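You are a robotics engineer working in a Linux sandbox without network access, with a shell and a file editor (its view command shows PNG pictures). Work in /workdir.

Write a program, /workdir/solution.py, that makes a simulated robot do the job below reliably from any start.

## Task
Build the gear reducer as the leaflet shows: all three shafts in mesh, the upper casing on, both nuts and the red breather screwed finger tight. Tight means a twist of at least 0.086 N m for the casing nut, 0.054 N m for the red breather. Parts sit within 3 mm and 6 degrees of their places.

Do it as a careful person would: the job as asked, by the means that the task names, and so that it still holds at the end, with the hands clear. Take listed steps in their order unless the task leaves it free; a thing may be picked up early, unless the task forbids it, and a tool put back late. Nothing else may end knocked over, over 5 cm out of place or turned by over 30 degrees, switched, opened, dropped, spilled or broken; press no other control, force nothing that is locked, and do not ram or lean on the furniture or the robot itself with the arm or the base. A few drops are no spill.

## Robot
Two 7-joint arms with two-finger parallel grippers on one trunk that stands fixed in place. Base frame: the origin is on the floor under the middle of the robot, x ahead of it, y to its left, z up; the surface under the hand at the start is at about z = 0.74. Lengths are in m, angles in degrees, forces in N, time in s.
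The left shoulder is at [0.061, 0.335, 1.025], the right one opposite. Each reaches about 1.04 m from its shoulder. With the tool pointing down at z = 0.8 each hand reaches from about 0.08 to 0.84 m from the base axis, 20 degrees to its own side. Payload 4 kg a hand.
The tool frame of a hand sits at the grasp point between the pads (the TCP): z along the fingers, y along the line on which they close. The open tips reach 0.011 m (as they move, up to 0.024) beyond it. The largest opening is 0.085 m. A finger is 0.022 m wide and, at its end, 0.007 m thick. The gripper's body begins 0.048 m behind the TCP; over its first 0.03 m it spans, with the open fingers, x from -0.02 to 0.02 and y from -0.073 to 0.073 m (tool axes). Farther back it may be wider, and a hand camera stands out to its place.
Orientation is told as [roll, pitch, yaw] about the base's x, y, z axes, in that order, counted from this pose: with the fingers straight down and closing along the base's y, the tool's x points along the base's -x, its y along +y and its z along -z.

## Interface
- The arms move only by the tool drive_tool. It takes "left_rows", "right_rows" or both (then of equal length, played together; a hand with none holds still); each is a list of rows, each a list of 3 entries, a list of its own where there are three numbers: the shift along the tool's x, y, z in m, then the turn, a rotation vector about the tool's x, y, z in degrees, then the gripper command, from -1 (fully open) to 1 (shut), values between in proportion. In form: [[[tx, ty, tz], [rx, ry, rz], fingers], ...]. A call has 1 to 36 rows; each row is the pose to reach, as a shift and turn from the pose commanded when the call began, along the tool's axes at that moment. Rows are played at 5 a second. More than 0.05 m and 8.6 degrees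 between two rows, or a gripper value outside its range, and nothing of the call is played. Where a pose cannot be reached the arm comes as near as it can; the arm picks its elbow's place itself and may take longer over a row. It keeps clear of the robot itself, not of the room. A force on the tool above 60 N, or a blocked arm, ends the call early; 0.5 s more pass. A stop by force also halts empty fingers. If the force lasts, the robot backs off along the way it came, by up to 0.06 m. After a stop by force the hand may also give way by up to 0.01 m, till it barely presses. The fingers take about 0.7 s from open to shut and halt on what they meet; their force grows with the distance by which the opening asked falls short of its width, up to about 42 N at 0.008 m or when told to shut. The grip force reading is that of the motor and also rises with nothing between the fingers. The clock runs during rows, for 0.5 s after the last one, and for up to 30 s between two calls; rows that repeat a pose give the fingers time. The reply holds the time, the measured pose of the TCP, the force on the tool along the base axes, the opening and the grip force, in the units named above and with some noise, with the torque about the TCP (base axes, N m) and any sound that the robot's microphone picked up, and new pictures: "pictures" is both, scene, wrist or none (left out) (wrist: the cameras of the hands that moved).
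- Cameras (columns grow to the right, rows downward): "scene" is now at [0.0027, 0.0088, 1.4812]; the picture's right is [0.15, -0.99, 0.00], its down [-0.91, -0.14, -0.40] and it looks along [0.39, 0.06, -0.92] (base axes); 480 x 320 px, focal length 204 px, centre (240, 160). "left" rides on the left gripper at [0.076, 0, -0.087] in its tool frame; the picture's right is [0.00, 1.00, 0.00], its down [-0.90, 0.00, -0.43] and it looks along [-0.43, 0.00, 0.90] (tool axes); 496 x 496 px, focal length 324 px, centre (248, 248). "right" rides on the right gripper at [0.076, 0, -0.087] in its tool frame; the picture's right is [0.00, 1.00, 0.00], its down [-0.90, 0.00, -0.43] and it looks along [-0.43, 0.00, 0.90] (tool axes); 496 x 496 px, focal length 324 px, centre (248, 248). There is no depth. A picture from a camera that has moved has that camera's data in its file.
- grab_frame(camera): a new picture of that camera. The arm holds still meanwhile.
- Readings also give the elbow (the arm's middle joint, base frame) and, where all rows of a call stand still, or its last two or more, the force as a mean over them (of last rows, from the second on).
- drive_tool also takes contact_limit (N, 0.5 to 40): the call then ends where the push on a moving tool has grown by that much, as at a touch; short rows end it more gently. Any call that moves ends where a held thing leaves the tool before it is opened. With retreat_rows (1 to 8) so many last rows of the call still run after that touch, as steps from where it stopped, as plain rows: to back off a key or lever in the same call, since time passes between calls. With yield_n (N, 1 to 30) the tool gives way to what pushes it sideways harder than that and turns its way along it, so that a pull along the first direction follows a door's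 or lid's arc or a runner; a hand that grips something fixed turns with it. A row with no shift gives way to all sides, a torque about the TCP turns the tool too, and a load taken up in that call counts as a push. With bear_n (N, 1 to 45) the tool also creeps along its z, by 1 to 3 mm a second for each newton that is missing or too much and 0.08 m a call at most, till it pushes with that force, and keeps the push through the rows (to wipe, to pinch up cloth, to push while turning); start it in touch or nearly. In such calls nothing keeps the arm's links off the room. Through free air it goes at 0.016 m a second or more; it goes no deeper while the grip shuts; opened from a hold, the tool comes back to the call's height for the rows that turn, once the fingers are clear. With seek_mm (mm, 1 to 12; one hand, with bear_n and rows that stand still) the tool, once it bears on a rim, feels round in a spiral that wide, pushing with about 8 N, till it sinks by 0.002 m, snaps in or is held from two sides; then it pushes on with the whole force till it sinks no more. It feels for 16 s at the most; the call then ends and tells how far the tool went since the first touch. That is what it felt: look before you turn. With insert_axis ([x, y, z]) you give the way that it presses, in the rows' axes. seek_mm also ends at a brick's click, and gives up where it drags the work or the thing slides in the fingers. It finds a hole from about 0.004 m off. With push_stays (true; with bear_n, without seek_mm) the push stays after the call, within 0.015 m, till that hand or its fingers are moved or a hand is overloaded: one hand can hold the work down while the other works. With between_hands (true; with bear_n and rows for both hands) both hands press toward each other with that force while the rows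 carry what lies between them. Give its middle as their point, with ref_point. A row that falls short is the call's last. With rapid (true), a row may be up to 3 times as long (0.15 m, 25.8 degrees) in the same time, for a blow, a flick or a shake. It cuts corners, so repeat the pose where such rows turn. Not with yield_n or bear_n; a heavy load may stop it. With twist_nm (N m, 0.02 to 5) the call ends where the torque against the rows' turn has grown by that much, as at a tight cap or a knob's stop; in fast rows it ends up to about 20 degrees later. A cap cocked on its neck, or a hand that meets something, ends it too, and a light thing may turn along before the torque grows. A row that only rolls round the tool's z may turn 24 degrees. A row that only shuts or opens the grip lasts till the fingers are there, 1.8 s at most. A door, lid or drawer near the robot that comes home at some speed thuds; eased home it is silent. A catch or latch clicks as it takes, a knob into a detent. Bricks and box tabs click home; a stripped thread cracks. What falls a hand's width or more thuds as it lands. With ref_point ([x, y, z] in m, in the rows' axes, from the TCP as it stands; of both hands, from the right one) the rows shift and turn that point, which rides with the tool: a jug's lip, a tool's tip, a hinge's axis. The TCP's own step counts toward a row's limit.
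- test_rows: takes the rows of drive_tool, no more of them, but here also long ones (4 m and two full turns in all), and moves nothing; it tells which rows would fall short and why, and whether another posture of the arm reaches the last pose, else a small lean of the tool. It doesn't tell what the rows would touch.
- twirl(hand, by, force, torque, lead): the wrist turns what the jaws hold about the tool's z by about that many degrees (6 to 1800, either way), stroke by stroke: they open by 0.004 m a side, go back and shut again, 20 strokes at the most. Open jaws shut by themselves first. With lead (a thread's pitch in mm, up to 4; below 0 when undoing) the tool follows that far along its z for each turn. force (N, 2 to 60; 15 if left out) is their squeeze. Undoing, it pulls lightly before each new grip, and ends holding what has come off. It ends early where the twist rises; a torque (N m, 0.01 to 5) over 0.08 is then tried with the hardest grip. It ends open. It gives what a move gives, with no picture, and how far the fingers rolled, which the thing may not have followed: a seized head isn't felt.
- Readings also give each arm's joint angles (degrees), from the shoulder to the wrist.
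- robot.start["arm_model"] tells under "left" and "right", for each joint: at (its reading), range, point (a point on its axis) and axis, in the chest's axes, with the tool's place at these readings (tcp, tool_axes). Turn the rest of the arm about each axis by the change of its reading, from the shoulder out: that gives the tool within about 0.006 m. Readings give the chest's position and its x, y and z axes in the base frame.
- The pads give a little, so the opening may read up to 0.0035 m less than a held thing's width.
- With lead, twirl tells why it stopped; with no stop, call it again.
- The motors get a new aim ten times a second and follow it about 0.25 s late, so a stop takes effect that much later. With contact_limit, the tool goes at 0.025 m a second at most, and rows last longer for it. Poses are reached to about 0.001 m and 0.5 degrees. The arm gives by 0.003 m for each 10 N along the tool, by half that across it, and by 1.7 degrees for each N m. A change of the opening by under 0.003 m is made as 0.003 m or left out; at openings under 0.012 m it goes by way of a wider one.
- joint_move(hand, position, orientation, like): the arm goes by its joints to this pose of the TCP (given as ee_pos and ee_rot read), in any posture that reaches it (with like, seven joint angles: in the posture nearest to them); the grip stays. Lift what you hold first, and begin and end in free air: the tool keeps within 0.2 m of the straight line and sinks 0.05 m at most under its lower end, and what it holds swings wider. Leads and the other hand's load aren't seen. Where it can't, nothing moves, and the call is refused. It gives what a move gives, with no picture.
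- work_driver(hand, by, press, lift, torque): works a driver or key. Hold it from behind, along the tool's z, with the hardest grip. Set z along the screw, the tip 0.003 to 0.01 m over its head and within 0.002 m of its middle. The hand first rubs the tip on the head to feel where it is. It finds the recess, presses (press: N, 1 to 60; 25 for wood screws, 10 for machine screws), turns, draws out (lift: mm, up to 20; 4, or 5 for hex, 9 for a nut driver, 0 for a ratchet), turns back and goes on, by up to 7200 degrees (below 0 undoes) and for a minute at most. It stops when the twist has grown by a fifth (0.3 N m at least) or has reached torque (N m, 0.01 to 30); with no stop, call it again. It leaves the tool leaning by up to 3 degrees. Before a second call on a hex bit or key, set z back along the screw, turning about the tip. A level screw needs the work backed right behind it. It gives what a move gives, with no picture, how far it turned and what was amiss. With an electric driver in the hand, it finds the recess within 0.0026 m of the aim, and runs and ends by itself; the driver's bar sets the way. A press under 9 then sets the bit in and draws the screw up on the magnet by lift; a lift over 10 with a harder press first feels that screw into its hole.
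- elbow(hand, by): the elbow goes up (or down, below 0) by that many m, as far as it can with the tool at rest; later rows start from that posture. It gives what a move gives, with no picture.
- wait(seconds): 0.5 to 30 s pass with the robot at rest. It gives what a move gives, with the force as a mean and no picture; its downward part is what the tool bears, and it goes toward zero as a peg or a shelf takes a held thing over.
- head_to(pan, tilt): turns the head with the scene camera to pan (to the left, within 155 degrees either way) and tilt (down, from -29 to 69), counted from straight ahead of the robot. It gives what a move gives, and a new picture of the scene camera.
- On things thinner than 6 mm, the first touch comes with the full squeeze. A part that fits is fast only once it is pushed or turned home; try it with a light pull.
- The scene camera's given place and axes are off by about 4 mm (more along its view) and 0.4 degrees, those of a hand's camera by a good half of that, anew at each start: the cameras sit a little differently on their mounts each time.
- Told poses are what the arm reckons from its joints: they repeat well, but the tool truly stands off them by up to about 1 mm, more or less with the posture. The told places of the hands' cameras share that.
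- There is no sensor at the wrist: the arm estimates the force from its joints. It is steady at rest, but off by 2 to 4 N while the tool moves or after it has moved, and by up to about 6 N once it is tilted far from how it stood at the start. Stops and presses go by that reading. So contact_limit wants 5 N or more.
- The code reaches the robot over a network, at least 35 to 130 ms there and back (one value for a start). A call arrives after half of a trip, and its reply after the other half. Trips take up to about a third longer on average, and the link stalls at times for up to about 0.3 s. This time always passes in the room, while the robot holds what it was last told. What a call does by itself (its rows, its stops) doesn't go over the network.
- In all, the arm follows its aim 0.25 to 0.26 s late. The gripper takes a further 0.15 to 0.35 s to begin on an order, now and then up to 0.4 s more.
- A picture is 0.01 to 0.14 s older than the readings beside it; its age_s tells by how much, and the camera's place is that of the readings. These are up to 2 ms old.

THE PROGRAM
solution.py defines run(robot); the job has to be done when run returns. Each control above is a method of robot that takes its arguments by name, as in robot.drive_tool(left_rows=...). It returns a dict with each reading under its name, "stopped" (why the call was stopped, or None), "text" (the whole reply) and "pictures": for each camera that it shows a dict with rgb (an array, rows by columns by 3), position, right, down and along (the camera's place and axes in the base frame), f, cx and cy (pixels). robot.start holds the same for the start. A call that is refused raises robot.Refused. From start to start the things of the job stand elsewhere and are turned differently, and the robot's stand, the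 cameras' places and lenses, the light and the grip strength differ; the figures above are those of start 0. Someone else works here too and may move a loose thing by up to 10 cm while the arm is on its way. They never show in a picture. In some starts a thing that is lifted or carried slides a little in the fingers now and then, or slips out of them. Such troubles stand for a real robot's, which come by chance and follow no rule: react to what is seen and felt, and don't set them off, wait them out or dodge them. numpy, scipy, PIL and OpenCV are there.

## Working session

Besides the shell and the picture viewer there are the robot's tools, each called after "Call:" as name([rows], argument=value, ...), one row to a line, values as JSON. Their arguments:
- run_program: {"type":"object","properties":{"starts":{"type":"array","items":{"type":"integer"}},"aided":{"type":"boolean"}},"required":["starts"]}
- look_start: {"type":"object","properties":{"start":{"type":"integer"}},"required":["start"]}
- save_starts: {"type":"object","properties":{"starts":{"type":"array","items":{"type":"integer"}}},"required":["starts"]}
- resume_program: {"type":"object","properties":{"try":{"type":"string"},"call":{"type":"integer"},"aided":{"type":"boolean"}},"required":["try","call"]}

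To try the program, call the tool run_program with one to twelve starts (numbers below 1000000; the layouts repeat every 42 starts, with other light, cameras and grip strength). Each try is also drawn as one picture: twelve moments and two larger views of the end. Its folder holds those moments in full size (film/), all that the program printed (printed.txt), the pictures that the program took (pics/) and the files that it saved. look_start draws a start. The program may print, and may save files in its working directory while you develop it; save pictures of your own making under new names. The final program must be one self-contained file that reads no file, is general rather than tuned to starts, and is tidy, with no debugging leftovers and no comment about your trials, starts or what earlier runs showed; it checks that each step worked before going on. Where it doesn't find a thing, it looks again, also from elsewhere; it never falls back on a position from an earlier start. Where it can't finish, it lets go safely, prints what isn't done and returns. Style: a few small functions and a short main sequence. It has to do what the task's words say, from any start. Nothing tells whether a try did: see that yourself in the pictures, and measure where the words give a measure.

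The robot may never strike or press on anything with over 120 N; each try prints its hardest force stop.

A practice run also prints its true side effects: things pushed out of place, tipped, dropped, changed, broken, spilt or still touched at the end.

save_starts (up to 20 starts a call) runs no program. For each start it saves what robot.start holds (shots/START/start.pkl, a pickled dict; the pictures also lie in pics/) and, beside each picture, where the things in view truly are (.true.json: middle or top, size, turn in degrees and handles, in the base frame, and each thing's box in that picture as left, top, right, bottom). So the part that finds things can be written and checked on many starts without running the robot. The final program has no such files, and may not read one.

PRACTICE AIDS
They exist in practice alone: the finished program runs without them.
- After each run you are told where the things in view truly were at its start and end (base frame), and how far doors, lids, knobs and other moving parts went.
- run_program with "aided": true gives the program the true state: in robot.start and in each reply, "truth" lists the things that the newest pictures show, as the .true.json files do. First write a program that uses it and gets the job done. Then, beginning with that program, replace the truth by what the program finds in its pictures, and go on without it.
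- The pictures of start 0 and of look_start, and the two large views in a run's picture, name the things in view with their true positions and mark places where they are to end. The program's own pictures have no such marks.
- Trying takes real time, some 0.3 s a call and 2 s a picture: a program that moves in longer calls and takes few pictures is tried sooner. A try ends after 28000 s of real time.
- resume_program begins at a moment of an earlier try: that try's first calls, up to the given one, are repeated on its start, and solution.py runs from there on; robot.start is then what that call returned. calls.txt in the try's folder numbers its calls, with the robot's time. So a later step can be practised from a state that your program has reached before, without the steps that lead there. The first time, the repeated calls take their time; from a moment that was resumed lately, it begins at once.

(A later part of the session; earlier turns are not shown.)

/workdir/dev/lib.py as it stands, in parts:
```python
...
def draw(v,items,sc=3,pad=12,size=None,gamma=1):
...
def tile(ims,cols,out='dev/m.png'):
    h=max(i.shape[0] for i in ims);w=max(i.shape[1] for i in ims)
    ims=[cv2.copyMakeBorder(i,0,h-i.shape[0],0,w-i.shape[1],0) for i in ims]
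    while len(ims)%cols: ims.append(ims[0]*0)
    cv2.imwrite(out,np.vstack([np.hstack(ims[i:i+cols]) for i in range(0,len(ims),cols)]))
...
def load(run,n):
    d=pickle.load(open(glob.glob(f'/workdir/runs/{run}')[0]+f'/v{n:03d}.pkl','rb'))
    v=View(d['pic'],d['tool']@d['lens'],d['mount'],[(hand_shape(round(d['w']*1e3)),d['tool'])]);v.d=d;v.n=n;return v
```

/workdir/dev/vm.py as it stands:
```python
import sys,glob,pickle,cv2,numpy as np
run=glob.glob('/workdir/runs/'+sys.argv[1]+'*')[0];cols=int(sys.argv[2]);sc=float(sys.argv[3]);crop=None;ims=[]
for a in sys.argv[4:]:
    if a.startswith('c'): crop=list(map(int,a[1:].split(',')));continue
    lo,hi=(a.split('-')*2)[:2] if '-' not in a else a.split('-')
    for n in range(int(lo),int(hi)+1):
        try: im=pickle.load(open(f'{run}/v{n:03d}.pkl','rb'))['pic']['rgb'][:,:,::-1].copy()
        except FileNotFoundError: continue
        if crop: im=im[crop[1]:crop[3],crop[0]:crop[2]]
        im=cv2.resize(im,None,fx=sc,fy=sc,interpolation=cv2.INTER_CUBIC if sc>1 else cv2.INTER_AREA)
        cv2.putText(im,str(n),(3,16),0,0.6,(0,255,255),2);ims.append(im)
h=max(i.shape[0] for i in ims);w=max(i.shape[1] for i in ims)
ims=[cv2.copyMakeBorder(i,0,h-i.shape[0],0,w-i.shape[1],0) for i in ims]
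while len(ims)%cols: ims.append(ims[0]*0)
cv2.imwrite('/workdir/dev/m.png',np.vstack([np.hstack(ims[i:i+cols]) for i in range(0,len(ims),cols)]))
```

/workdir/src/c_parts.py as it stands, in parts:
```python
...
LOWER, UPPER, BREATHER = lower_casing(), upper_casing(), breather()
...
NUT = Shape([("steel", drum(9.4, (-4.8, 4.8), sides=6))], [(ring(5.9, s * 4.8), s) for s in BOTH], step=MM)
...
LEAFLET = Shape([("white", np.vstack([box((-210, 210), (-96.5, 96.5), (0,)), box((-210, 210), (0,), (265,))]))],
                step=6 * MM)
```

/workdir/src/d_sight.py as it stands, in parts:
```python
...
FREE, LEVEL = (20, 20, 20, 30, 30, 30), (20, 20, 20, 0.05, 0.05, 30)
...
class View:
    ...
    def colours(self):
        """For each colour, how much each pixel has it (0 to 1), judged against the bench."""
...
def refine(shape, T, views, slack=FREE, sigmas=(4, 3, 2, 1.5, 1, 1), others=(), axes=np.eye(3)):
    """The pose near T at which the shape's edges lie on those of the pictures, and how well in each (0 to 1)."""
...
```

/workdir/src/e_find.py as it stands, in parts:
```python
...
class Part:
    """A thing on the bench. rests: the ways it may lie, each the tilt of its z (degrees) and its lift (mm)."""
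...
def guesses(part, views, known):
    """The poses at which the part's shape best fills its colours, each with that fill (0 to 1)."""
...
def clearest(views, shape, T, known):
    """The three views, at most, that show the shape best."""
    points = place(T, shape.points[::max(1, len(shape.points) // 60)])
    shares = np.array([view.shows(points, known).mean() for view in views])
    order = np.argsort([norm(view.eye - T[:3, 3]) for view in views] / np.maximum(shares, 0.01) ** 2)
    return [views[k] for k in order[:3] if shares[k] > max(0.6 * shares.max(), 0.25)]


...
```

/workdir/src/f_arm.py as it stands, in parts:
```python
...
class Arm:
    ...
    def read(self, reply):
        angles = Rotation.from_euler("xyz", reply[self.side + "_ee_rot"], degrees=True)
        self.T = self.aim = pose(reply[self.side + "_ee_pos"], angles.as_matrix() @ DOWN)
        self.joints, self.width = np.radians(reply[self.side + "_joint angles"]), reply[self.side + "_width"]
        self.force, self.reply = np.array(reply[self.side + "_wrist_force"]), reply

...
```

View /workdir/runs/015_start0/film.png

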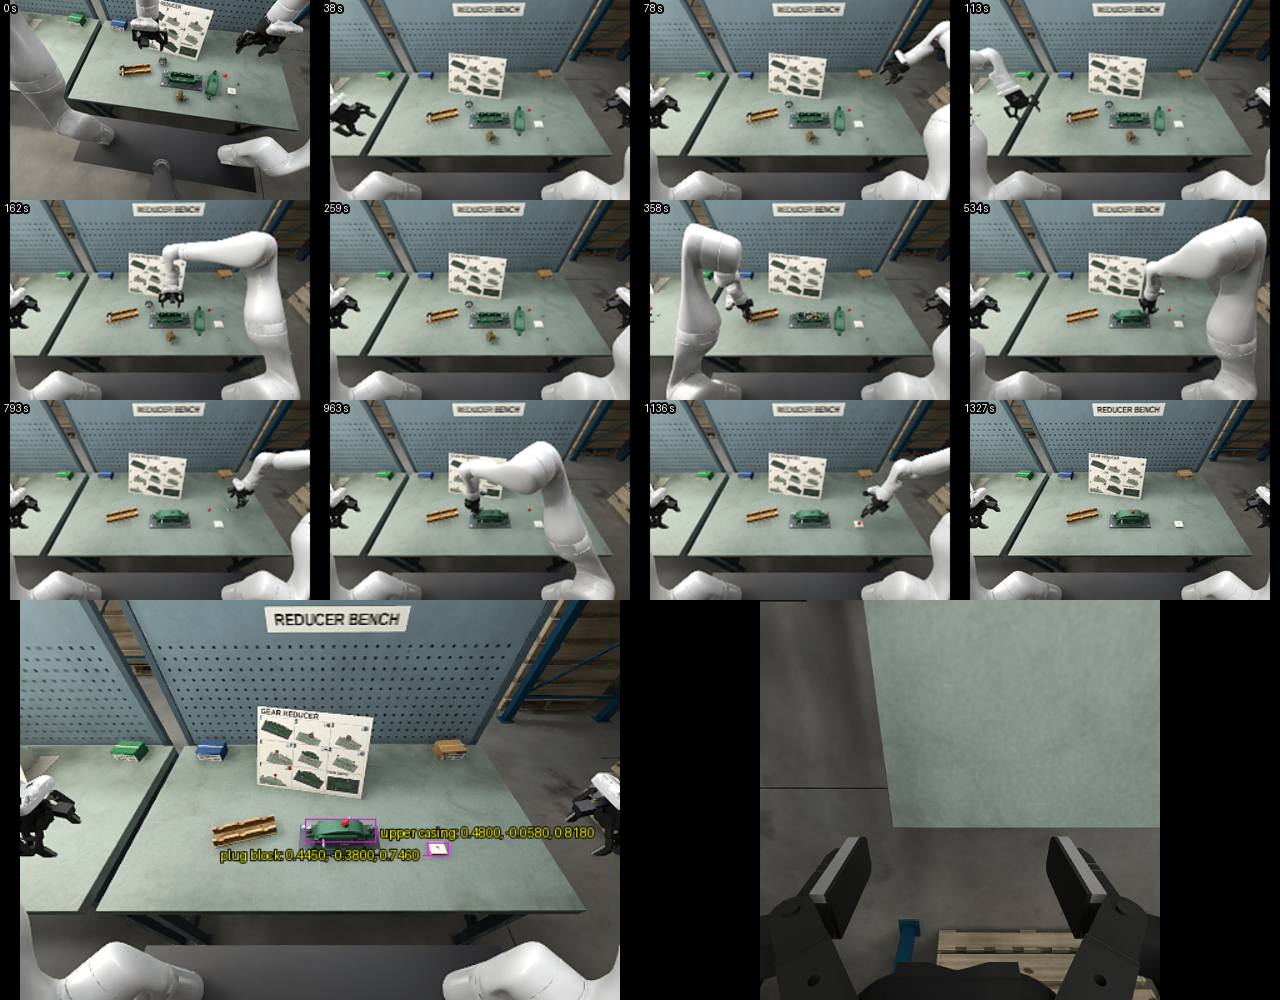

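```bash
cd /workdir && grep '^#' runs/015_start0/log.txt | grep -v '# view' | cut -c1-230 | head -70
```

```text
# STEP 1 get_bearings []
# find_leaflet [847.4, 24.3, 740.0] z[0.0, 0.0, 1.0] x[0.152, 0.988, 0.0] [0.3s]
# find lower casing None [2.5s]
# MISHAP the lower casing was not found
# find_leaflet [850.0, 24.3, 740.0] z[0.0, 0.0, 1.0] x[0.15, 0.989, 0.0] [0.3s]
# find lower casing [479.7, -56.6, 789.0] z[0.0, -0.001, 1.0] x[0.003, -1.0, -0.001] [2.4s]
# fit_mount [0.18, 2.02, -4.55] [0.1, -0.05, 0.1] [480.3, -57.7, 794.0] z[0.0, -0.0, 1.0] x[0.001, -1.0, -0.0] s0.64 [1.3s]
# fit_mount [-1.5, 1.15, -4.42] [0.46, 0.15, -0.06] [480.3, -58.1, 794.0] z[-0.0, 0.0, 1.0] x[0.0, -1.0, 0.0] s0.56 [1.3s]
# get_bearings LEAFLET v[19, 20, 21, 22, 23, 24] [849.7, 26.1, 740.0] z[-0.0, 0.0, 1.0] x[0.171, 0.985, -0.0] moved [-0.3, 1.8, -0.0] [-0.0, -0.0, -1.2] s[0.0, 0.0, 0.41, 0.16, 0.0, 0.0]
# find upper casing [477.0, -257.7, 740.3] z[-0.0, 0.0, 1.0] x[0.982, -0.187, 0.0] [0.9s]
# find shaft rest [511.9, 265.8, 741.9] z[0.001, 0.001, 1.0] x[0.272, -0.962, 0.0] [0.7s]
# find plug block [445.7, -380.0, 752.1] z[-0.0, -0.0, 1.0] x[-0.007, -1.0, -0.0] [1.9s]
# find output shaft [351.9, -58.6, 769.2] z[0.047, 0.907, 0.42] x[-0.112, 0.422, -0.9] [7.6s]
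# find pinion shaft [490.6, 341.0, 782.3] z[0.962, 0.27, 0.029] x[-0.111, 0.488, -0.866] [6.4s]
# find countershaft [598.2, 87.3, 772.5] z[0.999, 0.036, 0.01] x[0.006, 0.111, -0.994] [11.1s]
# find red breather [566.1, -352.1, 749.5] z[-0.687, 0.723, 0.073] x[-0.385, -0.277, -0.881] [13.8s]
# find casing nut [345.1, -405.1, 745.3] z[-0.052, 0.032, 0.998] x[0.951, 0.308, 0.04] [5.6s]
# find casing nut [506.7, -430.9, 744.7] z[0.053, -0.097, 0.994] x[0.856, 0.516, 0.005] [5.6s]
# DONE 1 call 107 cpu 65
# STEP 2 seat_shaft ['output shaft', 37, 90]
# settle output shaft v[49, 50] [351.9, -58.8, 768.6] z[0.041, 0.905, 0.424] x[-0.362, 0.409, -0.838] moved [0.0, -0.2, -0.5] s[0.48, 0.59]
# plan output shaft left grip [351.4, -69.6, 791.9] z[0.019, 0.423, -0.906] x[0.999, -0.045, 0.0] to [480.3, -95.1, 819.4] z[0.0, 0.0, -1.0] x[-0.0, 1.0, 0.0]
# reach_for OUTPUT v[51] [351.5, -59.3, 768.7] z[0.046, 0.904, 0.424] x[-0.357, 0.411, -0.839] moved [-0.4, -0.5, -0.2] [0.0, -0.2, -0.4] s[0.65]
# check_load OUTPUT v[52] [351.9, -59.8, 788.3] z[0.047, 0.905, 0.423] x[-0.358, 0.411, -0.839] moved [0.2, 0.1, 0.2] [0.0, 0.1, -0.1] s[0.59]
# check_load OUTPUT v[53] [480.2, -94.7, 839.8] z[-1.0, 0.001, -0.008] x[0.007, -0.379, -0.925] moved [0.0, 0.0, 0.1] [0.1, -0.2, -0.1] s[0.61]
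# aim LOWER v[53] [480.1, -57.9, 794.0] z[0.0, -0.0, 1.0] x[0.001, -1.0, -0.0] moved [-0.2, 0.2, 0.0] [0.0, 0.0, 0.1] s[0.6]
# short 0.3950091687695556
# settle output shaft v[54, 55] [479.1, -95.1, 794.2] z[-1.0, -0.002, 0.016] x[-0.014, -0.389, -0.921] moved [-0.5, -0.1, -0.2] s[0.62, 0.54]
# DONE 2 call 132 cpu 1
# STEP 3 seat_shaft ['countershaft', -8, -90]
# settle countershaft v[56, 57] [597.7, 87.3, 772.6] z[1.0, 0.029, 0.004] x[0.0, 0.13, -0.991] moved [-0.4, 0.0, 0.1] s[0.57, 0.49]
# plan countershaft left grip [597.6, 87.3, 798.0] z[0.004, 0.0, -1.0] x[0.029, -1.0, 0.0] to [480.3, -50.1, 819.4] z[0.0, 0.0, -1.0] x[0.0, -1.0, -0.0]
# reach_for COUNTER v[58] [597.8, 87.3, 772.5] z[1.0, 0.029, 0.004] x[-0.0, 0.135, -0.991] moved [0.1, -0.1, -0.0] [0.3, 0.0, -0.0] s[0.53]
# check_load COUNTER v[59] [597.5, 87.0, 793.2] z[1.0, 0.03, 0.005] x[0.001, 0.131, -0.991] moved [-0.3, -0.3, 0.4] [-0.2, -0.2, 0.1] s[0.61]
# check_load COUNTER v[60] [479.8, -50.7, 839.9] z[1.0, -0.0, 0.001] x[0.001, 0.104, -0.995] moved [-0.1, 0.1, -0.6] [-1.4, 0.0, 0.3] s[0.46]
# aim LOWER v[60] [480.2, -58.4, 794.2] z[-0.0, 0.0, 1.0] x[-0.001, -1.0, 0.0] moved [-0.1, -0.3, 0.2] [-0.0, -0.0, -0.0] s[0.59]
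# short -0.2088252318548367
# settle countershaft v[61, 62] [480.5, -49.8, 794.1] z[1.0, -0.002, -0.0] x[-0.0, 0.12, -0.993] moved [0.0, 0.3, 0.1] s[0.64, 0.5]
# DONE 3 call 154 cpu 1
# STEP 4 seat_shaft ['pinion shaft', -53, -90]
# settle pinion shaft v[63, 64] [490.5, 340.6, 781.4] z[0.96, 0.28, 0.023] x[-0.12, 0.482, -0.868] moved [-0.1, -0.4, -0.9] s[0.48, 0.43]
# plan pinion shaft left grip [490.0, 340.5, 806.8] z[0.022, 0.007, -1.0] x[-0.28, 0.96, 0.0] to [480.3, -5.1, 819.4] z[0.0, 0.0, -1.0] x[-0.0, 1.0, 0.0]
# reach_for PINION v[65] [490.6, 340.1, 781.5] z[0.963, 0.268, 0.026] x[-0.111, 0.483, -0.869] moved [0.1, -0.6, 0.1] [-0.0, -0.2, -0.7] s[0.48]
# check_load PINION v[66] [490.8, 340.0, 801.5] z[0.96, 0.281, 0.014] x[-0.129, 0.482, -0.867] moved [0.1, -0.3, 0.4] [-0.0, 0.7, 0.8] s[0.52]
# check_load PINION v[67] [479.8, -5.1, 840.9] z[1.0, 0.006, -0.014] x[-0.016, 0.495, -0.869] moved [0.0, 0.2, 0.3] [0.0, 0.2, -0.2] s[0.48]
# aim LOWER v[67] [480.1, -57.7, 793.9] z[0.0, -0.0, 1.0] x[0.0, -1.0, -0.0] moved [-0.2, 0.4, -0.1] [0.0, 0.0, 0.0] s[0.57]
# short 0.5039733959518733
# settle pinion shaft v[68, 69] [480.1, -4.4, 793.7] z[1.0, 0.012, 0.014] x[-0.003, 0.859, -0.512] moved [-0.4, 0.4, -0.7] s[0.55, 0.49]
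# DONE 4 call 178 cpu 1
# STEP 5 close_casing []
# settle upper casing v[70] [476.8, -258.0, 740.1] z[0.002, 0.011, 1.0] x[0.983, -0.186, 0.0] moved [-0.3, -0.3, -0.2] s[0.68]
# plan upper casing right grip [476.9, -257.6, 781.8] z[-0.002, -0.011, -1.0] x[-0.983, 0.186, 0.0] to [480.3, -58.1, 835.4] z[0.0, 0.0, -1.0] x[-0.0, 1.0, 0.0]
# reach_for UPPER v[71] [476.9, -257.4, 740.3] z[0.003, 0.007, 1.0] x[0.982, -0.187, -0.002] moved [0.1, 0.6, -0.1] [0.3, 0.1, -0.0] s[0.68]
# check_load UPPER v[72] [477.7, -257.6, 760.3] z[-0.002, 0.011, 1.0] x[0.982, -0.188, 0.004] moved [0.6, 0.2, 0.4] [-0.3, -0.3, -0.1] s[0.61]
# check_load UPPER v[73] [480.2, -58.6, 841.7] z[-0.006, 0.018, 1.0] x[0.008, -1.0, 0.018] moved [0.2, 0.3, -0.4] [-0.4, -0.5, 0.2] s[0.61]
# aim LOWER v[73] [480.1, -57.7, 794.0] z[-0.0, 0.0, 1.0] x[0.001, -1.0, 0.0] moved [-0.3, 0.4, 0.0] [0.0, -0.0, 0.1] s[0.85]
# short 0.41282560035826865
# settle upper casing v[74, 75] [480.3, -58.2, 793.9] z[-0.011, 0.0, 1.0] x[-0.001, -1.0, 0.0] moved [0.2, -0.8, -0.5] s[0.62, 0.59]
# DONE 5 call 200 cpu 1
# STEP 6 screw_nut ['casing nut', 100]
# settle casing nut v[76, 77] [344.3, -404.6, 746.2] z[0.061, 0.019, 0.998] x[0.954, 0.292, -0.064] moved [-0.9, 0.5, 0.9] s[0.66, 0.48]
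# settle NUT v[76, 77] [344.6, -404.5, 746.3] z[0.0, -0.0, 1.0] x[0.942, 0.335, -0.0] moved [0.3, 0.2, 0.1] [0.0, 0.0, 2.6] s[0.65, 0.46]
# plan casing nut right grip [344.6, -404.5, 768.2] z[0.0, 0.0, -1.0] x[-0.942, -0.335, 0.0] to [479.7, -158.2, 851.9] z[0.011, -0.0, -1.0] x[0.501, 0.865, 0.005]
# reach_for NUT v[78] [344.0, -405.2, 746.1] z[0.003, 0.001, 1.0] x[0.944, 0.329, -0.003] moved [-0.5, -0.7, -0.1] [-0.0, 0.2, -0.4] s[0.65]
# check_load NUT v[79] [344.8, -405.6, 765.1] z[0.033, 0.013, 0.999] x[0.943, 0.331, -0.035] moved [0.6, -0.0, -1.3] [-0.7, 1.6, 0.1] s[0.73]
# check_load NUT v[80] [479.7, -159.4, 848.7] z[0.002, -0.058, 0.998] x[0.264, -0.963, -0.057] moved [-0.1, 0.1, 0.2] [1.4, 0.4, 0.2] s[0.44]
# aim UPPER v[80] [480.4, -58.0, 793.8] z[-0.011, 0.0, 1.0] x[-0.002, -1.0, 0.0] moved [0.2, 0.2, -0.1] [0.0, 0.0, -0.0] s[0.59]
# touch -0.3424921131947034
# turned -0.8424921131947594
# pull 6.000000000000005
```

```bash
cd /workdir && grep '^#' runs/015_start0/log.txt | grep -v '# view' | cut -c1-230 | tail -n +71
```

```text
# settle casing nut v[81, 82] [480.4, -157.9, 820.1] z[0.001, -0.012, 1.0] x[-1.0, 0.002, 0.001] moved [0.5, -0.4, -0.7] s[0.75, 0.66]
# settle NUT v[81, 82] [480.4, -157.9, 820.1] z[-0.0, -0.0, 1.0] x[-1.0, 0.006, -0.0] moved [0.0, -0.1, -0.0] [0.0, -0.0, -0.2] s[0.75, 0.66]
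# seated [-0.3, 0.5, -0.8] z[0.0, 0.011, 1.0] x[-0.004, -1.0, 0.011]
# DONE 6 call 234 cpu 1
# STEP 7 screw_nut ['casing nut', -100]
# settle casing nut v[83, 84] [507.8, -432.3, 741.9] z[-0.073, 0.051, 0.996] x[0.836, 0.548, 0.033] moved [1.1, -1.4, -2.7] s[0.74, 0.46]
# settle NUT v[83, 84] [507.6, -432.1, 742.0] z[-0.0, 0.0, 1.0] x[0.833, 0.553, 0.0] moved [-0.2, 0.2, 0.1] [-0.0, -0.0, 0.4] s[0.68, 0.44]
# plan casing nut right grip [507.6, -432.1, 766.7] z[0.0, 0.0, -1.0] x[-0.833, -0.553, 0.0] to [479.9, 41.8, 851.8] z[0.011, -0.0, -1.0] x[-0.001, -1.0, 0.0]
# reach_for NUT v[85] [507.3, -431.4, 744.7] z[0.002, 0.001, 1.0] x[0.839, 0.544, -0.003] moved [-0.3, 0.7, -0.1] [-0.1, 0.1, -0.6] s[0.68]
# MISHAP the fingers missed the casing nut
# find shaft rest [511.2, 264.8, 738.6] z[0.0, 0.001, 1.0] x[-0.274, 0.962, -0.0] [1.1s]
# find plug block [445.3, -380.0, 751.3] z[-0.0, 0.0, 1.0] x[0.003, -1.0, 0.0] [1.7s]
# find red breather [565.7, -352.2, 749.7] z[-0.677, 0.732, 0.082] x[-0.404, -0.276, -0.872] [12.7s]
# find casing nut [564.3, -487.9, 744.6] z[-0.024, 0.064, 0.998] x[0.9, 0.435, -0.006] [5.4s]
# settle casing nut v[104] [564.8, -491.9, 736.6] z[-0.093, 0.364, 0.927] x[0.109, 0.929, -0.354] moved [0.5, -4.0, -8.0] s[0.45]
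# plan casing nut none
# plan casing nut right grip [563.4, -486.4, 768.9] z[0.064, -0.251, -0.966] x[-0.239, 0.936, -0.259] to [462.5, -499.1, 766.6] z[-0.116, -0.041, -0.992] x[-0.935, -0.333, 0.123]
# reach_for NUT v[105] [564.4, -490.1, 747.7] z[-0.097, 0.363, 0.927] x[0.1, 0.93, -0.354] moved [-0.4, 1.8, -0.1] [-0.0, -0.0, 0.6] s[0.28]
# check_load NUT v[106] [563.3, -488.3, 764.6] z[0.006, 0.067, 0.998] x[0.043, 0.997, -0.067] moved [-1.0, 1.5, -2.8] [17.3, 6.5, 1.9] s[0.43]
# relay casing nut [4.1s]
# settle casing nut v[107] [459.5, -506.2, 733.5] z[0.073, 0.343, 0.937] x[-0.997, 0.036, 0.064] moved [-1.0, -5.7, -11.6] s[0.51]
# plan casing nut none
# plan casing nut right grip [460.7, -500.7, 768.7] z[-0.054, -0.253, -0.966] x[0.201, 0.945, -0.259] to [460.7, -502.0, 766.6] z[-0.032, 0.091, -0.995] x[-0.331, 0.939, 0.096]
# reach_for NUT v[108] [458.9, -504.0, 747.5] z[0.072, 0.344, 0.936] x[-0.997, 0.032, 0.065] moved [-0.6, 2.2, -0.1] [-0.1, 0.1, 0.3] s[0.24]
# check_load NUT v[109] [459.1, -501.7, 764.7] z[0.018, 0.081, 0.997] x[-1.0, -0.017, 0.019] moved [0.3, 2.7, -2.8] [15.6, -2.7, 2.1] s[0.39]
# relay casing nut [4.1s]
# settle casing nut v[110] [459.9, -504.4, 732.7] z[0.028, 0.272, 0.962] x[-0.833, -0.526, 0.173] moved [-0.4, -4.6, -12.8] s[0.53]
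# plan casing nut right grip [459.9, -504.4, 769.0] z[0.0, 0.0, -1.0] x[-0.825, -0.565, 0.0] to [485.8, 40.8, 851.1] z[-0.259, 0.044, -0.965] x[0.493, -0.853, -0.171]
# reach_for NUT v[111] [458.8, -501.1, 747.1] z[0.033, 0.269, 0.963] x[-0.845, -0.507, 0.171] moved [-1.1, 3.4, -0.0] [0.1, -0.1, -1.3] s[0.44]
# check_load NUT v[112] [460.0, -500.3, 766.2] z[-0.014, 0.092, 0.996] x[-0.844, -0.534, 0.037] moved [1.9, 0.8, -1.1] [10.3, -2.7, 0.6] s[0.69]
# check_load NUT v[113] [481.8, 39.1, 849.4] z[-0.191, 0.088, 0.978] x[-0.302, 0.942, -0.144] moved [0.1, -0.0, -0.0] [0.0, -2.3, 0.5] s[0.67]
# aim UPPER v[113] [480.1, -57.9, 793.9] z[-0.011, 0.0, 1.0] x[0.004, -1.0, 0.0] moved [-0.2, 0.3, -0.0] [-0.0, 0.0, 0.3] s[0.56]
# touch 0.41632510194344885
# turned -0.583674898056552
# pull 6.000833275471004
# settle casing nut v[114, 115] [480.7, 41.9, 820.2] z[-0.092, 0.046, 0.995] x[0.995, 0.039, 0.091] moved [0.8, -0.6, 0.2] s[0.73, 0.71]
# settle NUT v[114, 115] [480.3, 42.1, 820.2] z[-0.0, 0.0, 1.0] x[0.999, 0.051, 0.0] moved [-0.4, 0.2, -0.0] [-0.0, -0.0, 0.8] s[0.75, 0.69]
# seated [-0.4, 0.2, -0.7] z[0.0, 0.011, 1.0] x[-0.052, 0.999, -0.011]
# DONE 7 call 355 cpu 33
# STEP 8 screw_breather []
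# settle plug block v[116, 117] [445.6, -380.0, 751.7] z[0.001, -0.02, 1.0] x[-0.0, -1.0, -0.02] moved [0.3, -0.1, 0.4] s[0.84, 0.86]
# settle BLOCK v[116, 117] [445.6, -379.9, 751.7] z[0.0, -0.0, 1.0] x[0.0, -1.0, -0.0] moved [-0.0, 0.1, -0.0] [0.0, 0.0, 0.0] s[0.82, 0.86]
# settle red breather v[118] [566.1, -353.0, 747.4] z[-0.681, 0.731, 0.045] x[-0.37, -0.289, -0.883] moved [0.4, -0.8, -2.3] s[0.57]
# plan red breather right grip [549.0, -334.6, 769.0] z[0.41, -0.441, -0.799] x[-0.544, 0.585, -0.602] to [454.1, -363.8, 777.7] z[-0.36, -0.681, -0.638] x[-0.298, -0.564, 0.77]
# reach_for BREATHER v[119] [566.0, -352.2, 749.6] z[-0.685, 0.727, 0.047] x[-0.369, -0.29, -0.883] moved [-0.2, 0.7, -0.0] [0.1, 0.1, 0.4] s[0.49]
# check_load BREATHER v[120] [563.8, -350.0, 770.7] z[-0.667, 0.741, 0.077] x[-0.403, -0.272, -0.874] moved [-1.9, 2.3, 0.9] [0.5, 1.8, -1.4] s[0.57]
# check_load BREATHER v[121] [446.5, -380.2, 776.1] z[-0.016, 0.033, 0.999] x[0.007, -0.999, 0.033] moved [-0.2, -0.4, -1.6] [0.0, -0.2, -0.2] s[0.64]
# aim BLOCK v[121] [445.5, -379.5, 751.7] z[0.0, -0.0, 1.0] x[0.005, -1.0, -0.0] moved [-0.1, 0.5, -0.0] [-0.0, -0.0, 0.3] s[0.69]
# short 1.3258683645835934
# settle red breather v[122, 123] [445.6, -380.7, 751.5] z[-0.0, 0.014, 1.0] x[0.029, -0.999, 0.014] moved [-0.2, -1.5, -1.6] s[0.73, 0.54]
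# settle BREATHER v[122, 123] [445.7, -380.5, 751.5] z[-0.0, 0.0, 1.0] x[0.025, -1.0, 0.0] moved [0.0, 0.2, 0.0] [-0.0, -0.0, -0.2] s[0.74, 0.53]
# plan red breather right grip [445.7, -380.5, 778.3] z[0.0, 0.0, -1.0] x[-0.853, -0.521, 0.0] to [479.5, -72.2, 875.5] z[0.011, -0.0, -1.0] x[0.499, -0.867, 0.005]
# reach_for BREATHER v[124] [446.0, -379.7, 751.7] z[-0.002, -0.002, 1.0] x[0.022, -1.0, -0.002] moved [0.4, 0.8, 0.2] [0.1, -0.1, -0.1] s[0.63]
# check_load BREATHER v[125] [445.8, -380.1, 772.7] z[-0.027, -0.013, 1.0] x[0.018, -1.0, -0.012] moved [-0.2, -0.0, 1.0] [0.6, -1.4, -0.2] s[0.48]
# check_load BREATHER v[126] [479.8, -72.6, 870.5] z[0.014, 0.012, 1.0] x[-0.98, 0.201, 0.011] moved [0.0, 0.1, -0.2] [0.8, 0.5, 0.5] s[0.53]
# aim UPPER v[126] [480.4, -57.8, 793.9] z[-0.011, 0.0, 1.0] x[-0.001, -1.0, 0.0] moved [0.1, 0.4, -0.0] [-0.0, 0.0, -0.0] s[0.63]
# touch 0.19972880004393012
# turned -0.7002711999560818
# pull 6.000000000000005
# settle red breather v[127, 128] [479.7, -72.3, 841.7] z[0.015, -0.011, 1.0] x[0.981, -0.194, -0.017] moved [0.1, -0.7, -1.0] s[0.7, 0.54]
# settle BREATHER v[127, 128] [479.9, -72.5, 841.9] z[0.0, -0.0, 1.0] x[0.978, -0.21, -0.0] moved [0.2, -0.2, 0.1] [0.0, 0.0, -0.9] s[0.68, 0.51]
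# seated [0.3, 0.2, 0.1] z[0.0, 0.011, 1.0] x[0.209, 0.978, -0.011]
# DONE 8 call 410 cpu 2
```

```bash
cd /workdir && awk '/STEP 6/,/STEP 8/' runs/015_start0/log.txt | grep -v '^# view' | cut -c1-250 | sed -n '14,75p'
```

```text
209 449.8 r D 2 p[343.9 -404.9 788.0] r[0.3 0.2 19.3] F[-0.6 0.6 2.0] M[-0.2 -0.28 0.04] w27.6 g0.0 q[31.0 46.0 69.0 136.0 -65.0 47.0 -75.0]   
210 451.7 r D 7 contact_limit=10 p[344.1 -405.4 768.0] r[0.3 0.2 19.3] F[-0.8 -0.7 1.8] M[0.02 -0.23 0.18] w27.6 g0.2 q[29.0 48.0 65.0 136.0 -70.0 46.0 -71.0]   
211 453.3 r D 3 p[344.1 -405.3 768.1] r[-0.2 0.3 19.3] F[-0.7 -1.0 0.5] M[0.05 -0.19 0.17] w16.8 g41.3 q[29.0 48.0 65.0 136.0 -70.0 46.0 -72.0]   
212 454.7 r D 4 p[344.4 -405.7 788.4] r[-0.2 0.3 19.2] F[-0.4 1.0 -0.5] M[-0.2 -0.18 0.1] w16.8 g41.6 q[32.0 45.0 69.0 136.0 -65.0 47.0 -76.0]   
213 455.4 r D 1 pictures=wrist p[344.3 -405.7 788.3] r[-0.2 0.4 19.3] F[-0.5 1.1 -0.5] M[-0.2 -0.18 0.1] w16.8 g41.7 q[32.0 45.0 69.0 136.0 -65.0 47.0 -76.0]   
# check_load NUT v[79] [344.8, -405.6, 765.1] z[0.033, 0.013, 0.999] x[0.943, 0.331, -0.035] moved [0.6, -0.0, -1.3] [-0.7, 1.6, 0.1] s[0.73]
214 460.8 r D 22 p[424.5 -260.6 862.5] r[0.0 0.1 175.5] F[-1.0 -0.5 1.9] M[0.07 -0.32 0.17] w16.8 g41.6 q[39.0 26.0 38.0 117.0 -23.0 44.0 9.0]   
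215 464.5 r D 16 p[479.4 -158.9 871.7] r[0.6 0.2 -74.9] F[0.4 0.3 2.0] M[-0.13 -0.12 -0.02] w16.8 g42.1 q[27.0 30.0 7.0 101.0 -5.0 48.0 88.0]   
216 465.3 r D 1 pictures=wrist p[479.4 -158.9 871.8] r[0.6 0.2 -74.9] F[0.4 0.3 2.0] M[-0.15 -0.12 -0.03] w16.8 g41.8 q[27.0 30.0 7.0 101.0 -5.0 48.0 88.0]   
# check_load NUT v[80] [479.7, -159.4, 848.7] z[0.002, -0.058, 0.998] x[0.264, -0.963, -0.057] moved [-0.1, 0.1, 0.2] [1.4, 0.4, 0.2] s[0.44]
# aim UPPER v[80] [480.4, -58.0, 793.8] z[-0.011, 0.0, 1.0] x[-0.002, -1.0, 0.0] moved [0.2, 0.2, -0.1] [0.0, 0.0, -0.0] s[0.59]
217 466.9 r D 5 p[480.0 -157.4 856.9] r[0.2 0.0 -74.9] F[-0.5 -0.4 4.8] M[0.09 -0.28 0.16] w16.8 g42.1 q[27.0 32.0 7.0 101.0 -5.0 47.0 88.0]   
218 468.6 r D 6 contact_limit=7 p[480.0 -157.2 852.6] r[0.2 0.1 -74.9] F[-1.7 -1.2 10.2] M[-0.01 -0.1 0.1] w16.8 g42.2 q[27.0 32.0 7.0 101.0 -5.0 46.0 88.0]   
# touch -0.3424921131947034
219 473.3 r D 16 bear_n=5 p[480.3 -157.9 852.1] r[0.0 0.1 134.9] F[-0.4 0.2 5.5] M[0.04 -0.1 0.04] w16.8 g41.8 q[51.0 38.0 44.0 102.0 -32.0 53.0 -38.0]   
# turned -0.8424921131947594
220 475.1 r D 7 contact_limit=6 p[480.3 -157.9 852.1] r[0.0 0.1 135.1] F[-0.2 0.6 1.7] M[0.04 -0.12 0.02] w16.8 g41.5 q[51.0 38.0 44.0 102.0 -32.0 53.0 -38.0] STOP stopped in row 6 (right hand): the force on the tool changed by as much as was asked; 
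# pull 6.000000000000005
221 476.1 r D 2 p[480.3 -157.9 852.1] r[0.0 0.1 135.1] F[-0.2 0.7 2.5] M[0.06 -0.11 0.03] w16.8 g41.5 q[51.0 38.0 44.0 102.0 -32.0 53.0 -38.0]   
222 534.0 r twirl hand=right by=720 lead=1.5 torque=0.25 force=20 p[480.2 -157.5 848.4] r[0.2 -0.2 134.2] F[-1.0 -0.6 0.8] M[0.15 -0.18 0.13] w26.0 g0.0 q[38.0 34.0 24.0 102.0 -18.0 48.0 -52.0]  720.0 
223 535.0 r D 2 p[480.2 -157.5 848.4] r[0.2 -0.2 134.2] F[-1.0 -0.6 0.8] M[0.15 -0.16 0.13] w26.0 g0.0 q[38.0 34.0 24.0 102.0 -18.0 48.0 -52.0]   
224 593.5 r twirl hand=right by=720 lead=1.5 torque=0.25 force=20 p[480.5 -157.6 845.5] r[0.6 0.4 134.0] F[-1.7 -0.8 -0.2] M[0.03 -0.27 0.02] w26.0 g0.0 q[34.0 34.0 17.0 102.0 -12.0 47.0 -57.0]  720.0 
225 594.5 r D 2 p[480.4 -157.8 845.5] r[0.2 0.0 134.0] F[-1.1 -0.5 -0.4] M[-0.01 -0.17 0.1] w26.0 g0.0 q[34.0 34.0 17.0 102.0 -13.0 46.0 -56.0]   
226 634.4 r twirl hand=right by=720 lead=1.5 torque=0.25 force=20 p[480.8 -157.4 843.8] r[0.4 -0.3 -178.7] F[-0.9 1.0 3.9] M[-0.22 -0.08 -0.02] w26.0 g0.1 q[24.0 34.0 2.0 101.0 -2.0 46.0 -20.0] STOP the twist at the wrist rose to the torque asked for
227 635.4 r D 2 p[480.1 -157.9 843.9] r[-0.1 0.3 -178.7] F[-1.2 1.1 3.8] M[-0.23 -0.26 -0.11] w26.0 g0.1 q[24.0 33.0 2.0 102.0 -2.0 44.0 -19.0]   
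228 646.8 r twirl hand=right by=60 lead=1.5 torque=0.25 force=20 p[480.4 -157.8 844.0] r[-0.3 0.3 178.9] F[-1.9 1.4 1.8] M[-0.33 -0.34 0.11] w26.0 g0.0 q[24.0 33.0 3.0 102.0 -2.0 44.0 -21.0] STOP the twist at the wrist rose to the torque asked for 2.
229 648.4 r D 3 p[480.4 -157.8 844.0] r[-0.3 0.3 178.9] F[-1.9 1.5 1.8] M[-0.33 -0.33 0.11] w37.3 g0.1 q[24.0 33.0 3.0 102.0 -2.0 44.0 -21.0]   
230 649.8 r D 4 p[479.7 -158.0 889.3] r[-0.3 0.3 178.9] F[0.5 -0.7 2.2] M[0.18 -0.03 -0.1] w37.3 g0.0 q[24.0 29.0 3.0 99.0 -2.0 52.0 -21.0]   
231 655.2 r D 19 p[479.4 -202.5 903.7] r[0.1 34.9 -89.9] F[-0.8 -0.6 1.6] M[-0.28 -0.07 0.03] w85.1 g0.0 q[-36.0 38.0 -44.0 106.0 -14.0 44.0 100.0]   
232 656.0 r D 1 pictures=wrist p[479.5 -202.4 903.7] r[0.0 34.9 -89.9] F[-0.7 -0.7 1.7] M[-0.28 -0.04 0.03] w85.1 g0.1 q[-36.0 38.0 -44.0 106.0 -14.0 44.0 99.0]   
233 658.0 r D 7 p[479.6 -154.9 915.5] r[0.2 5.0 -89.9] F[-2.1 0.4 1.8] M[-0.09 -0.46 0.04] w85.1 g0.1 q[3.0 29.0 -24.0 98.0 8.0 54.0 61.0]   
234 658.8 r D 1 pictures=wrist p[479.5 -154.9 915.2] r[0.1 5.1 -89.9] F[-2.1 0.4 1.8] M[-0.1 -0.48 0.05] w85.1 g0.1 q[3.0 29.0 -24.0 98.0 8.0 54.0 61.0]   
# settle casing nut v[81, 82] [480.4, -157.9, 820.1] z[0.001, -0.012, 1.0] x[-1.0, 0.002, 0.001] moved [0.5, -0.4, -0.7] s[0.75, 0.66]
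# settle NUT v[81, 82] [480.4, -157.9, 820.1] z[-0.0, -0.0, 1.0] x[-1.0, 0.006, -0.0] moved [0.0, -0.1, -0.0] [0.0, -0.0, -0.2] s[0.75, 0.66]
# seated [-0.3, 0.5, -0.8] z[0.0, 0.011, 1.0] x[-0.004, -1.0, 0.011]
# DONE 6 call 234 cpu 1
# STEP 7 screw_nut ['casing nut', -100]
235 664.0 r D 22 p[507.0 -308.5 869.9] r[9.7 -5.1 115.9] F[-1.9 0.8 1.6] M[-0.34 -0.45 0.24] w85.1 g0.0 q[14.0 38.0 19.0 90.0 -12.0 66.0 -55.0]   
236 668.1 r D 18 p[527.6 -425.6 836.5] r[-3.9 19.4 -1.6] F[-2.0 2.1 2.3] M[-0.29 -0.34 0.38] w85.1 g0.1 q[17.0 56.0 50.0 77.0 -29.0 81.0 -147.0]   
237 668.9 r D 1 pictures=wrist p[527.7 -425.6 836.6] r[-3.9 19.3 -1.6] F[-2.0 2.1 2.3] M[-0.3 -0.32 0.38] w85.1 g0.1 q[17.0 56.0 50.0 77.0 -29.0 81.0 -147.0]   
238 674.0 r D 22 p[516.3 -427.2 838.2] r[2.8 -8.3 152.9] F[-2.2 -1.1 1.2] M[0.0 -0.24 0.17] w85.1 g0.1 q[-7.0 40.0 8.0 90.0 -5.0 59.0 -10.0]   
239 678.1 r D 18 p[505.9 -428.9 839.4] r[-0.2 4.9 -90.2] F[0.8 0.8 1.5] M[-0.13 0.08 0.14] w85.1 g0.2 q[-33.0 38.0 -27.0 99.0 16.0 48.0 90.0]   
240 678.9 r D 1 pictures=wrist p[505.9 -428.9 839.3] r[-0.3 4.9 -90.2] F[0.8 0.8 1.5] M[-0.11 0.09 0.14] w85.1 g0.1 q[-33.0 38.0 -27.0 99.0 16.0 48.0 90.0]   
# settle casing nut v[83, 84] [507.8, -432.3, 741.9] z[-0.073, 0.051, 0.996] x[0.836, 0.548, 0.033] moved [1.1, -1.4, -2.7] s[0.74, 0.46]
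# settle NUT v[83, 84] [507.6, -432.1, 742.0] z[-0.0, 0.0, 1.0] x[0.833, 0.553, 0.0] moved [-0.2, 0.2, 0.1] [-0.0, -0.0, 0.4] s[0.68, 0.44]
# plan casing nut right grip [507.6, -432.1, 766.7] z[0.0, 0.0, -1.0] x[-0.833, -0.553, 0.0] to [479.9, 41.8, 851.8] z[0.011, -0.0, -1.0] x[-0.001, -1.0, 0.0]
241 684.0 r D 21 p[506.6 -430.7 821.2] r[-0.7 -1.7 117.4] F[-0.6 0.3 0.7] M[-0.04 -0.15 0.1] w85.1 g0.1 q[-3.0 37.0 17.0 102.0 -17.0 44.0 -34.0]   
242 687.1 r D 13 p[508.3 -432.5 811.8] r[0.1 -0.3 33.5] F[-2.4 0.3 0.2] M[-0.19 -0.55 0.08] w85.1 g0.0 q[12.0 42.0 40.0 103.0 -36.0 48.0 -102.0]   
243 687.9 r D 1 pictures=wrist p[508.3 -432.4 811.9] r[0.1 -0.4 33.5] F[-2.4 0.3 0.3] M[-0.18 -0.57 0.08] w85.1 g0.0 q[12.0 42.0 40.0 103.0 -36.0 48.0 -102.0]   
# reach_for NUT v[85] [507.3, -431.4, 744.7] z[0.002, 0.001, 1.0] x[0.839, 0.544, -0.003] moved [-0.3, 0.7, -0.1] [-0.1, 0.1, -0.6] s[0.68]
244 689.9 r D 3 p[508.3 -432.4 811.9] r[0.1 -0.4 33.5] F[-2.4 0.3 0.2] M[-0.19 -0.56 0.08] w28.1 g0.1 q[12.0 42.0 40.0 103.0 -36.0 48.0 -102.0]   
245 690.9 r D 2 p[507.0 -431.3 786.8] r[-0.1 0.3 33.0] F[-1.3 0.5 1.6] M[-0.33 -0.54 0.14] w28.1 g0.1 q[12.0 45.0 38.0 104.0 -38.0 45.0 -101.0]   
246 692.9 r D 7 contact_limit=10 p[507.0 -431.1 766.3] r[-0.1 0.3 33.0] F[1.3 0.6 1.7] M[-0.12 0.11 0.28] w28.1 g0.1 q[11.0 47.0 37.0 105.0 -40.0 42.0 -99.0]   
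247 694.6 r D 3 p[507.1 -431.1 766.5] r[-0.1 0.3 33.0] F[1.3 0.5 1.7] M[-0.12 0.1 0.28] w0.0 g32.3 q[11.0 47.0 37.0 105.0 -40.0 42.0 -99.0]   
# MISHAP the fingers missed the casing nut
248 695.7 r wait seconds=0.5 p[507.1 -431.1 766.5] r[-0.1 0.3 33.0] F[1.3 0.5 1.6] M[-0.11 0.1 0.28] w0.0 g32.4 q[11.0 47.0 37.0 105.0 -40.0 42.0 -99.0]   
249 697.3 r D 3 p[507.1 -431.1 766.5] r[-0.1 0.3 33.0] F[1.3 0.5 1.7] M[-0.13 0.12 0.29] w10.8 g0.1 q[11.0 47.0 37.0 105.0 -40.0 42.0 -99.0]   
250 698.6 r D 4 p[507.7 -430.8 811.9] r[-0.1 0.3 33.0] F[0.5 -0.9 1.1] M[0.07 -0.03 0.17] w10.8 g0.1 q[13.0 42.0 40.0 103.0 -35.0 48.0 -103.0]   
251 703.8 r D 22 p[402.5 -557.6 936.5] r[-0.1 0.1 -168.8] F[-0.6 2.5 1.2] M[-0.35 -0.05 0.07] w10.8 g0.1 q[-29.0 21.0 7.0 103.0 -3.0 57.0 48.0]   
252 706.8 r D 12 p[350.7 -620.4 979.9] r[-0.1 -0.1 -90.2] F[1.5 0.5 0.5] M[-0.16 0.23 0.03] w10.8 g0.1 q[-50.0 18.0 -7.0 98.0 2.0 64.0 132.0]   
253 707.9 l wait seconds=0.5 p[348.6 619.2 980.3] r[-0.2 -0.1 90.1] F[-0.2 -0.2 0.5] M[0.02 -0.27 -0.05] w85.1 g0.1 q[-28.0 18.0 23.0 99.0 -8.0 64.0 143.0]   
254 712.1 l D 18 p[280.6 120.5 951.0] r[0.4 17.0 135.2] F[0.1 0.5 -0.4] M[0.17 -0.01 -0.19] w85.1 g0.1 q[20.0 -4.0 -21.0 133.0 -5.0 34.0 8.0]   
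```

```bash
cd /workdir && python3 dev/vm.py 015 6 0.42 1-18 && cp dev/m.png dev/m1.png && cat > dev/o1.py <<'E'
exec(open('/workdir/dev/lib.py').read())
import sys
run='015*'
ims=[]
for n in (76,77,83,84,85,104,107,110):
    v=load(run,n)
    nx=load(run,n+1 if n in (77,84,85,104,107,110) else n+2)
    k=9 if n<80 else 10
    T=nx.d['parts'][k]
    ims.append(draw(v,[(NUT,T)],size=300,pad=25))
tile(ims,4)
E
python3 dev/o1.py
```

```text
(no output)
```

View /workdir/dev/m1.png

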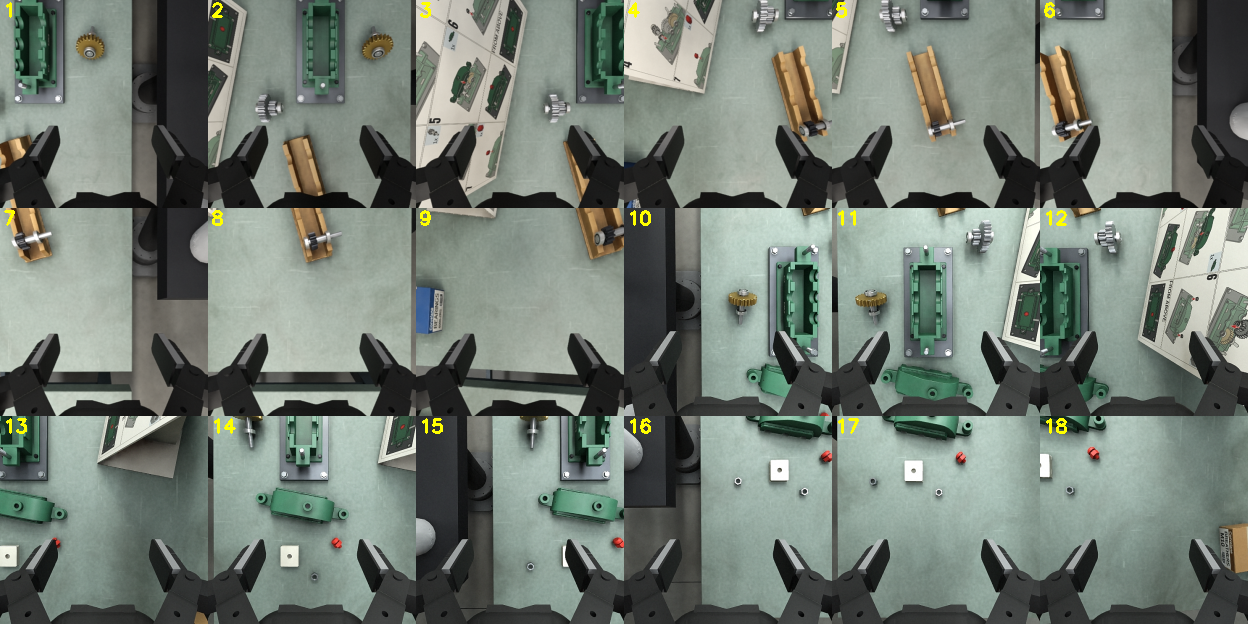

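View /workdir/dev/m.png

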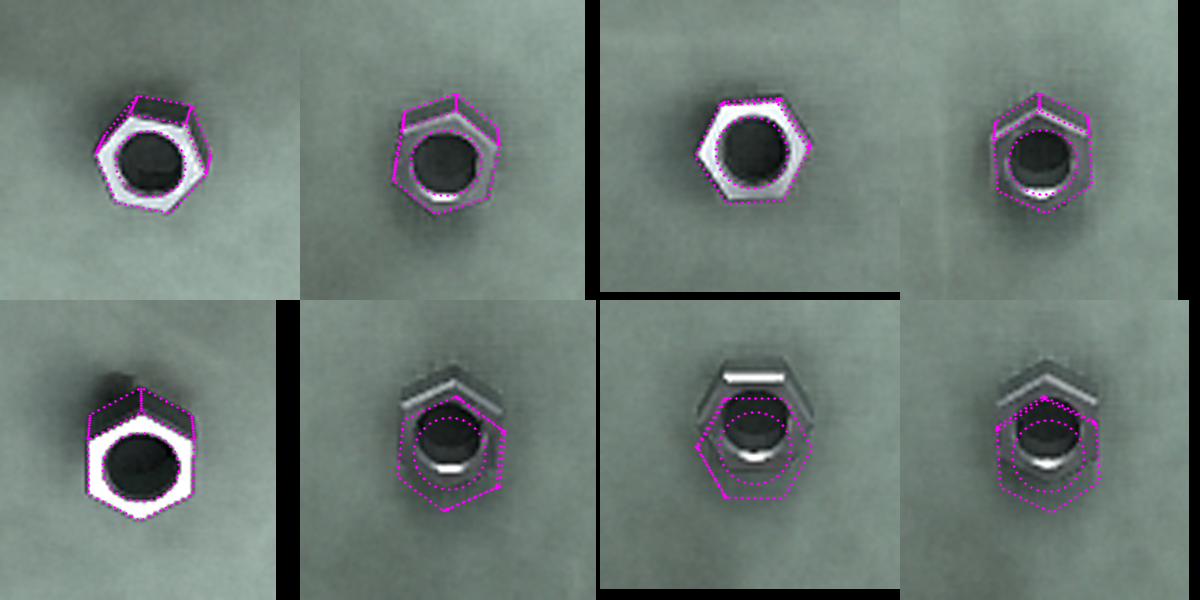

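```bash
cd /workdir && cat > dev/o2.py <<'E'
exec(open('/workdir/dev/lib.py').read())
run='015*'
V=[load(run,n) for n in range(1,19)]
leaf=V[0].d['parts'][0]
known=[(LEAFLET,leaf)]
part=Part('lower',LOWER)
for fill,T in guesses(part,V,known):
    near=clearest(V,LOWER,T,known)
    U,s=refine(LOWER,T,near,LEVEL,(8,6,4,3,2),known)
    W,s2=refine(LOWER,U,near,LEVEL,others=known)
    print(round(fill,2),T[:3,3].round(3),T[:2,0].round(2),[v.n for v in near],U[:3,3].round(3),s.round(2),s2.round(2))
v=V[10]
tile([np.uint8(255*np.dstack([v.colours[c]]*3)) for c in ('green','steel')]+[v.rgb[:,:,::-1]],3)
E
python3 dev/o2.py
```

```text
0.43 [ 0.2   -0.352  0.793] [0. 1.] [16, 15] [ 0.185 -0.344  0.751] [0.19 0.2 ] [0.13 0.15]
0.43 [ 0.2   -0.352  0.793] [-0. -1.] [16, 15] [ 0.184 -0.346  0.749] [0.19 0.2 ] [0.13 0.15]
0.23 [ 0.208 -0.408  0.793] [0.5  0.87] [16] [ 0.207 -0.404  0.789] [0.06] [0.04]
0.23 [ 0.208 -0.408  0.793] [-0.5  -0.87] [16] [ 0.207 -0.409  0.8  ] [0.06] [0.04]
0.22 [ 0.2   -0.352  0.793] [-0.5   0.87] [15, 16] [ 0.196 -0.351  0.789] [0.04 0.06] [0.03 0.04]
0.22 [ 0.2   -0.352  0.793] [ 0.5  -0.87] [15, 16] [ 0.198 -0.352  0.789] [0.05 0.06] [0.03 0.04]
0.41 [ 0.208 -0.104  0.793] [0. 1.] [10, 15, 1] [ 0.204 -0.103  0.767] [0.11 0.14 0.11] [0.09 0.11 0.08]
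0.41 [ 0.208 -0.104  0.793] [-0. -1.] [10, 1, 15] [ 0.204 -0.102  0.765] [0.11 0.11 0.13] [0.1  0.08 0.11]
0.38 [0.2   0.12  0.793] [0. 1.] [1, 6, 10] [0.184 0.121 0.753] [0.19 0.17 0.16] [0.14 0.12 0.12]
0.38 [0.2   0.12  0.793] [-0. -1.] [1, 6, 10] [0.183 0.122 0.75 ] [0.19 0.16 0.17] [0.15 0.13 0.13]
```

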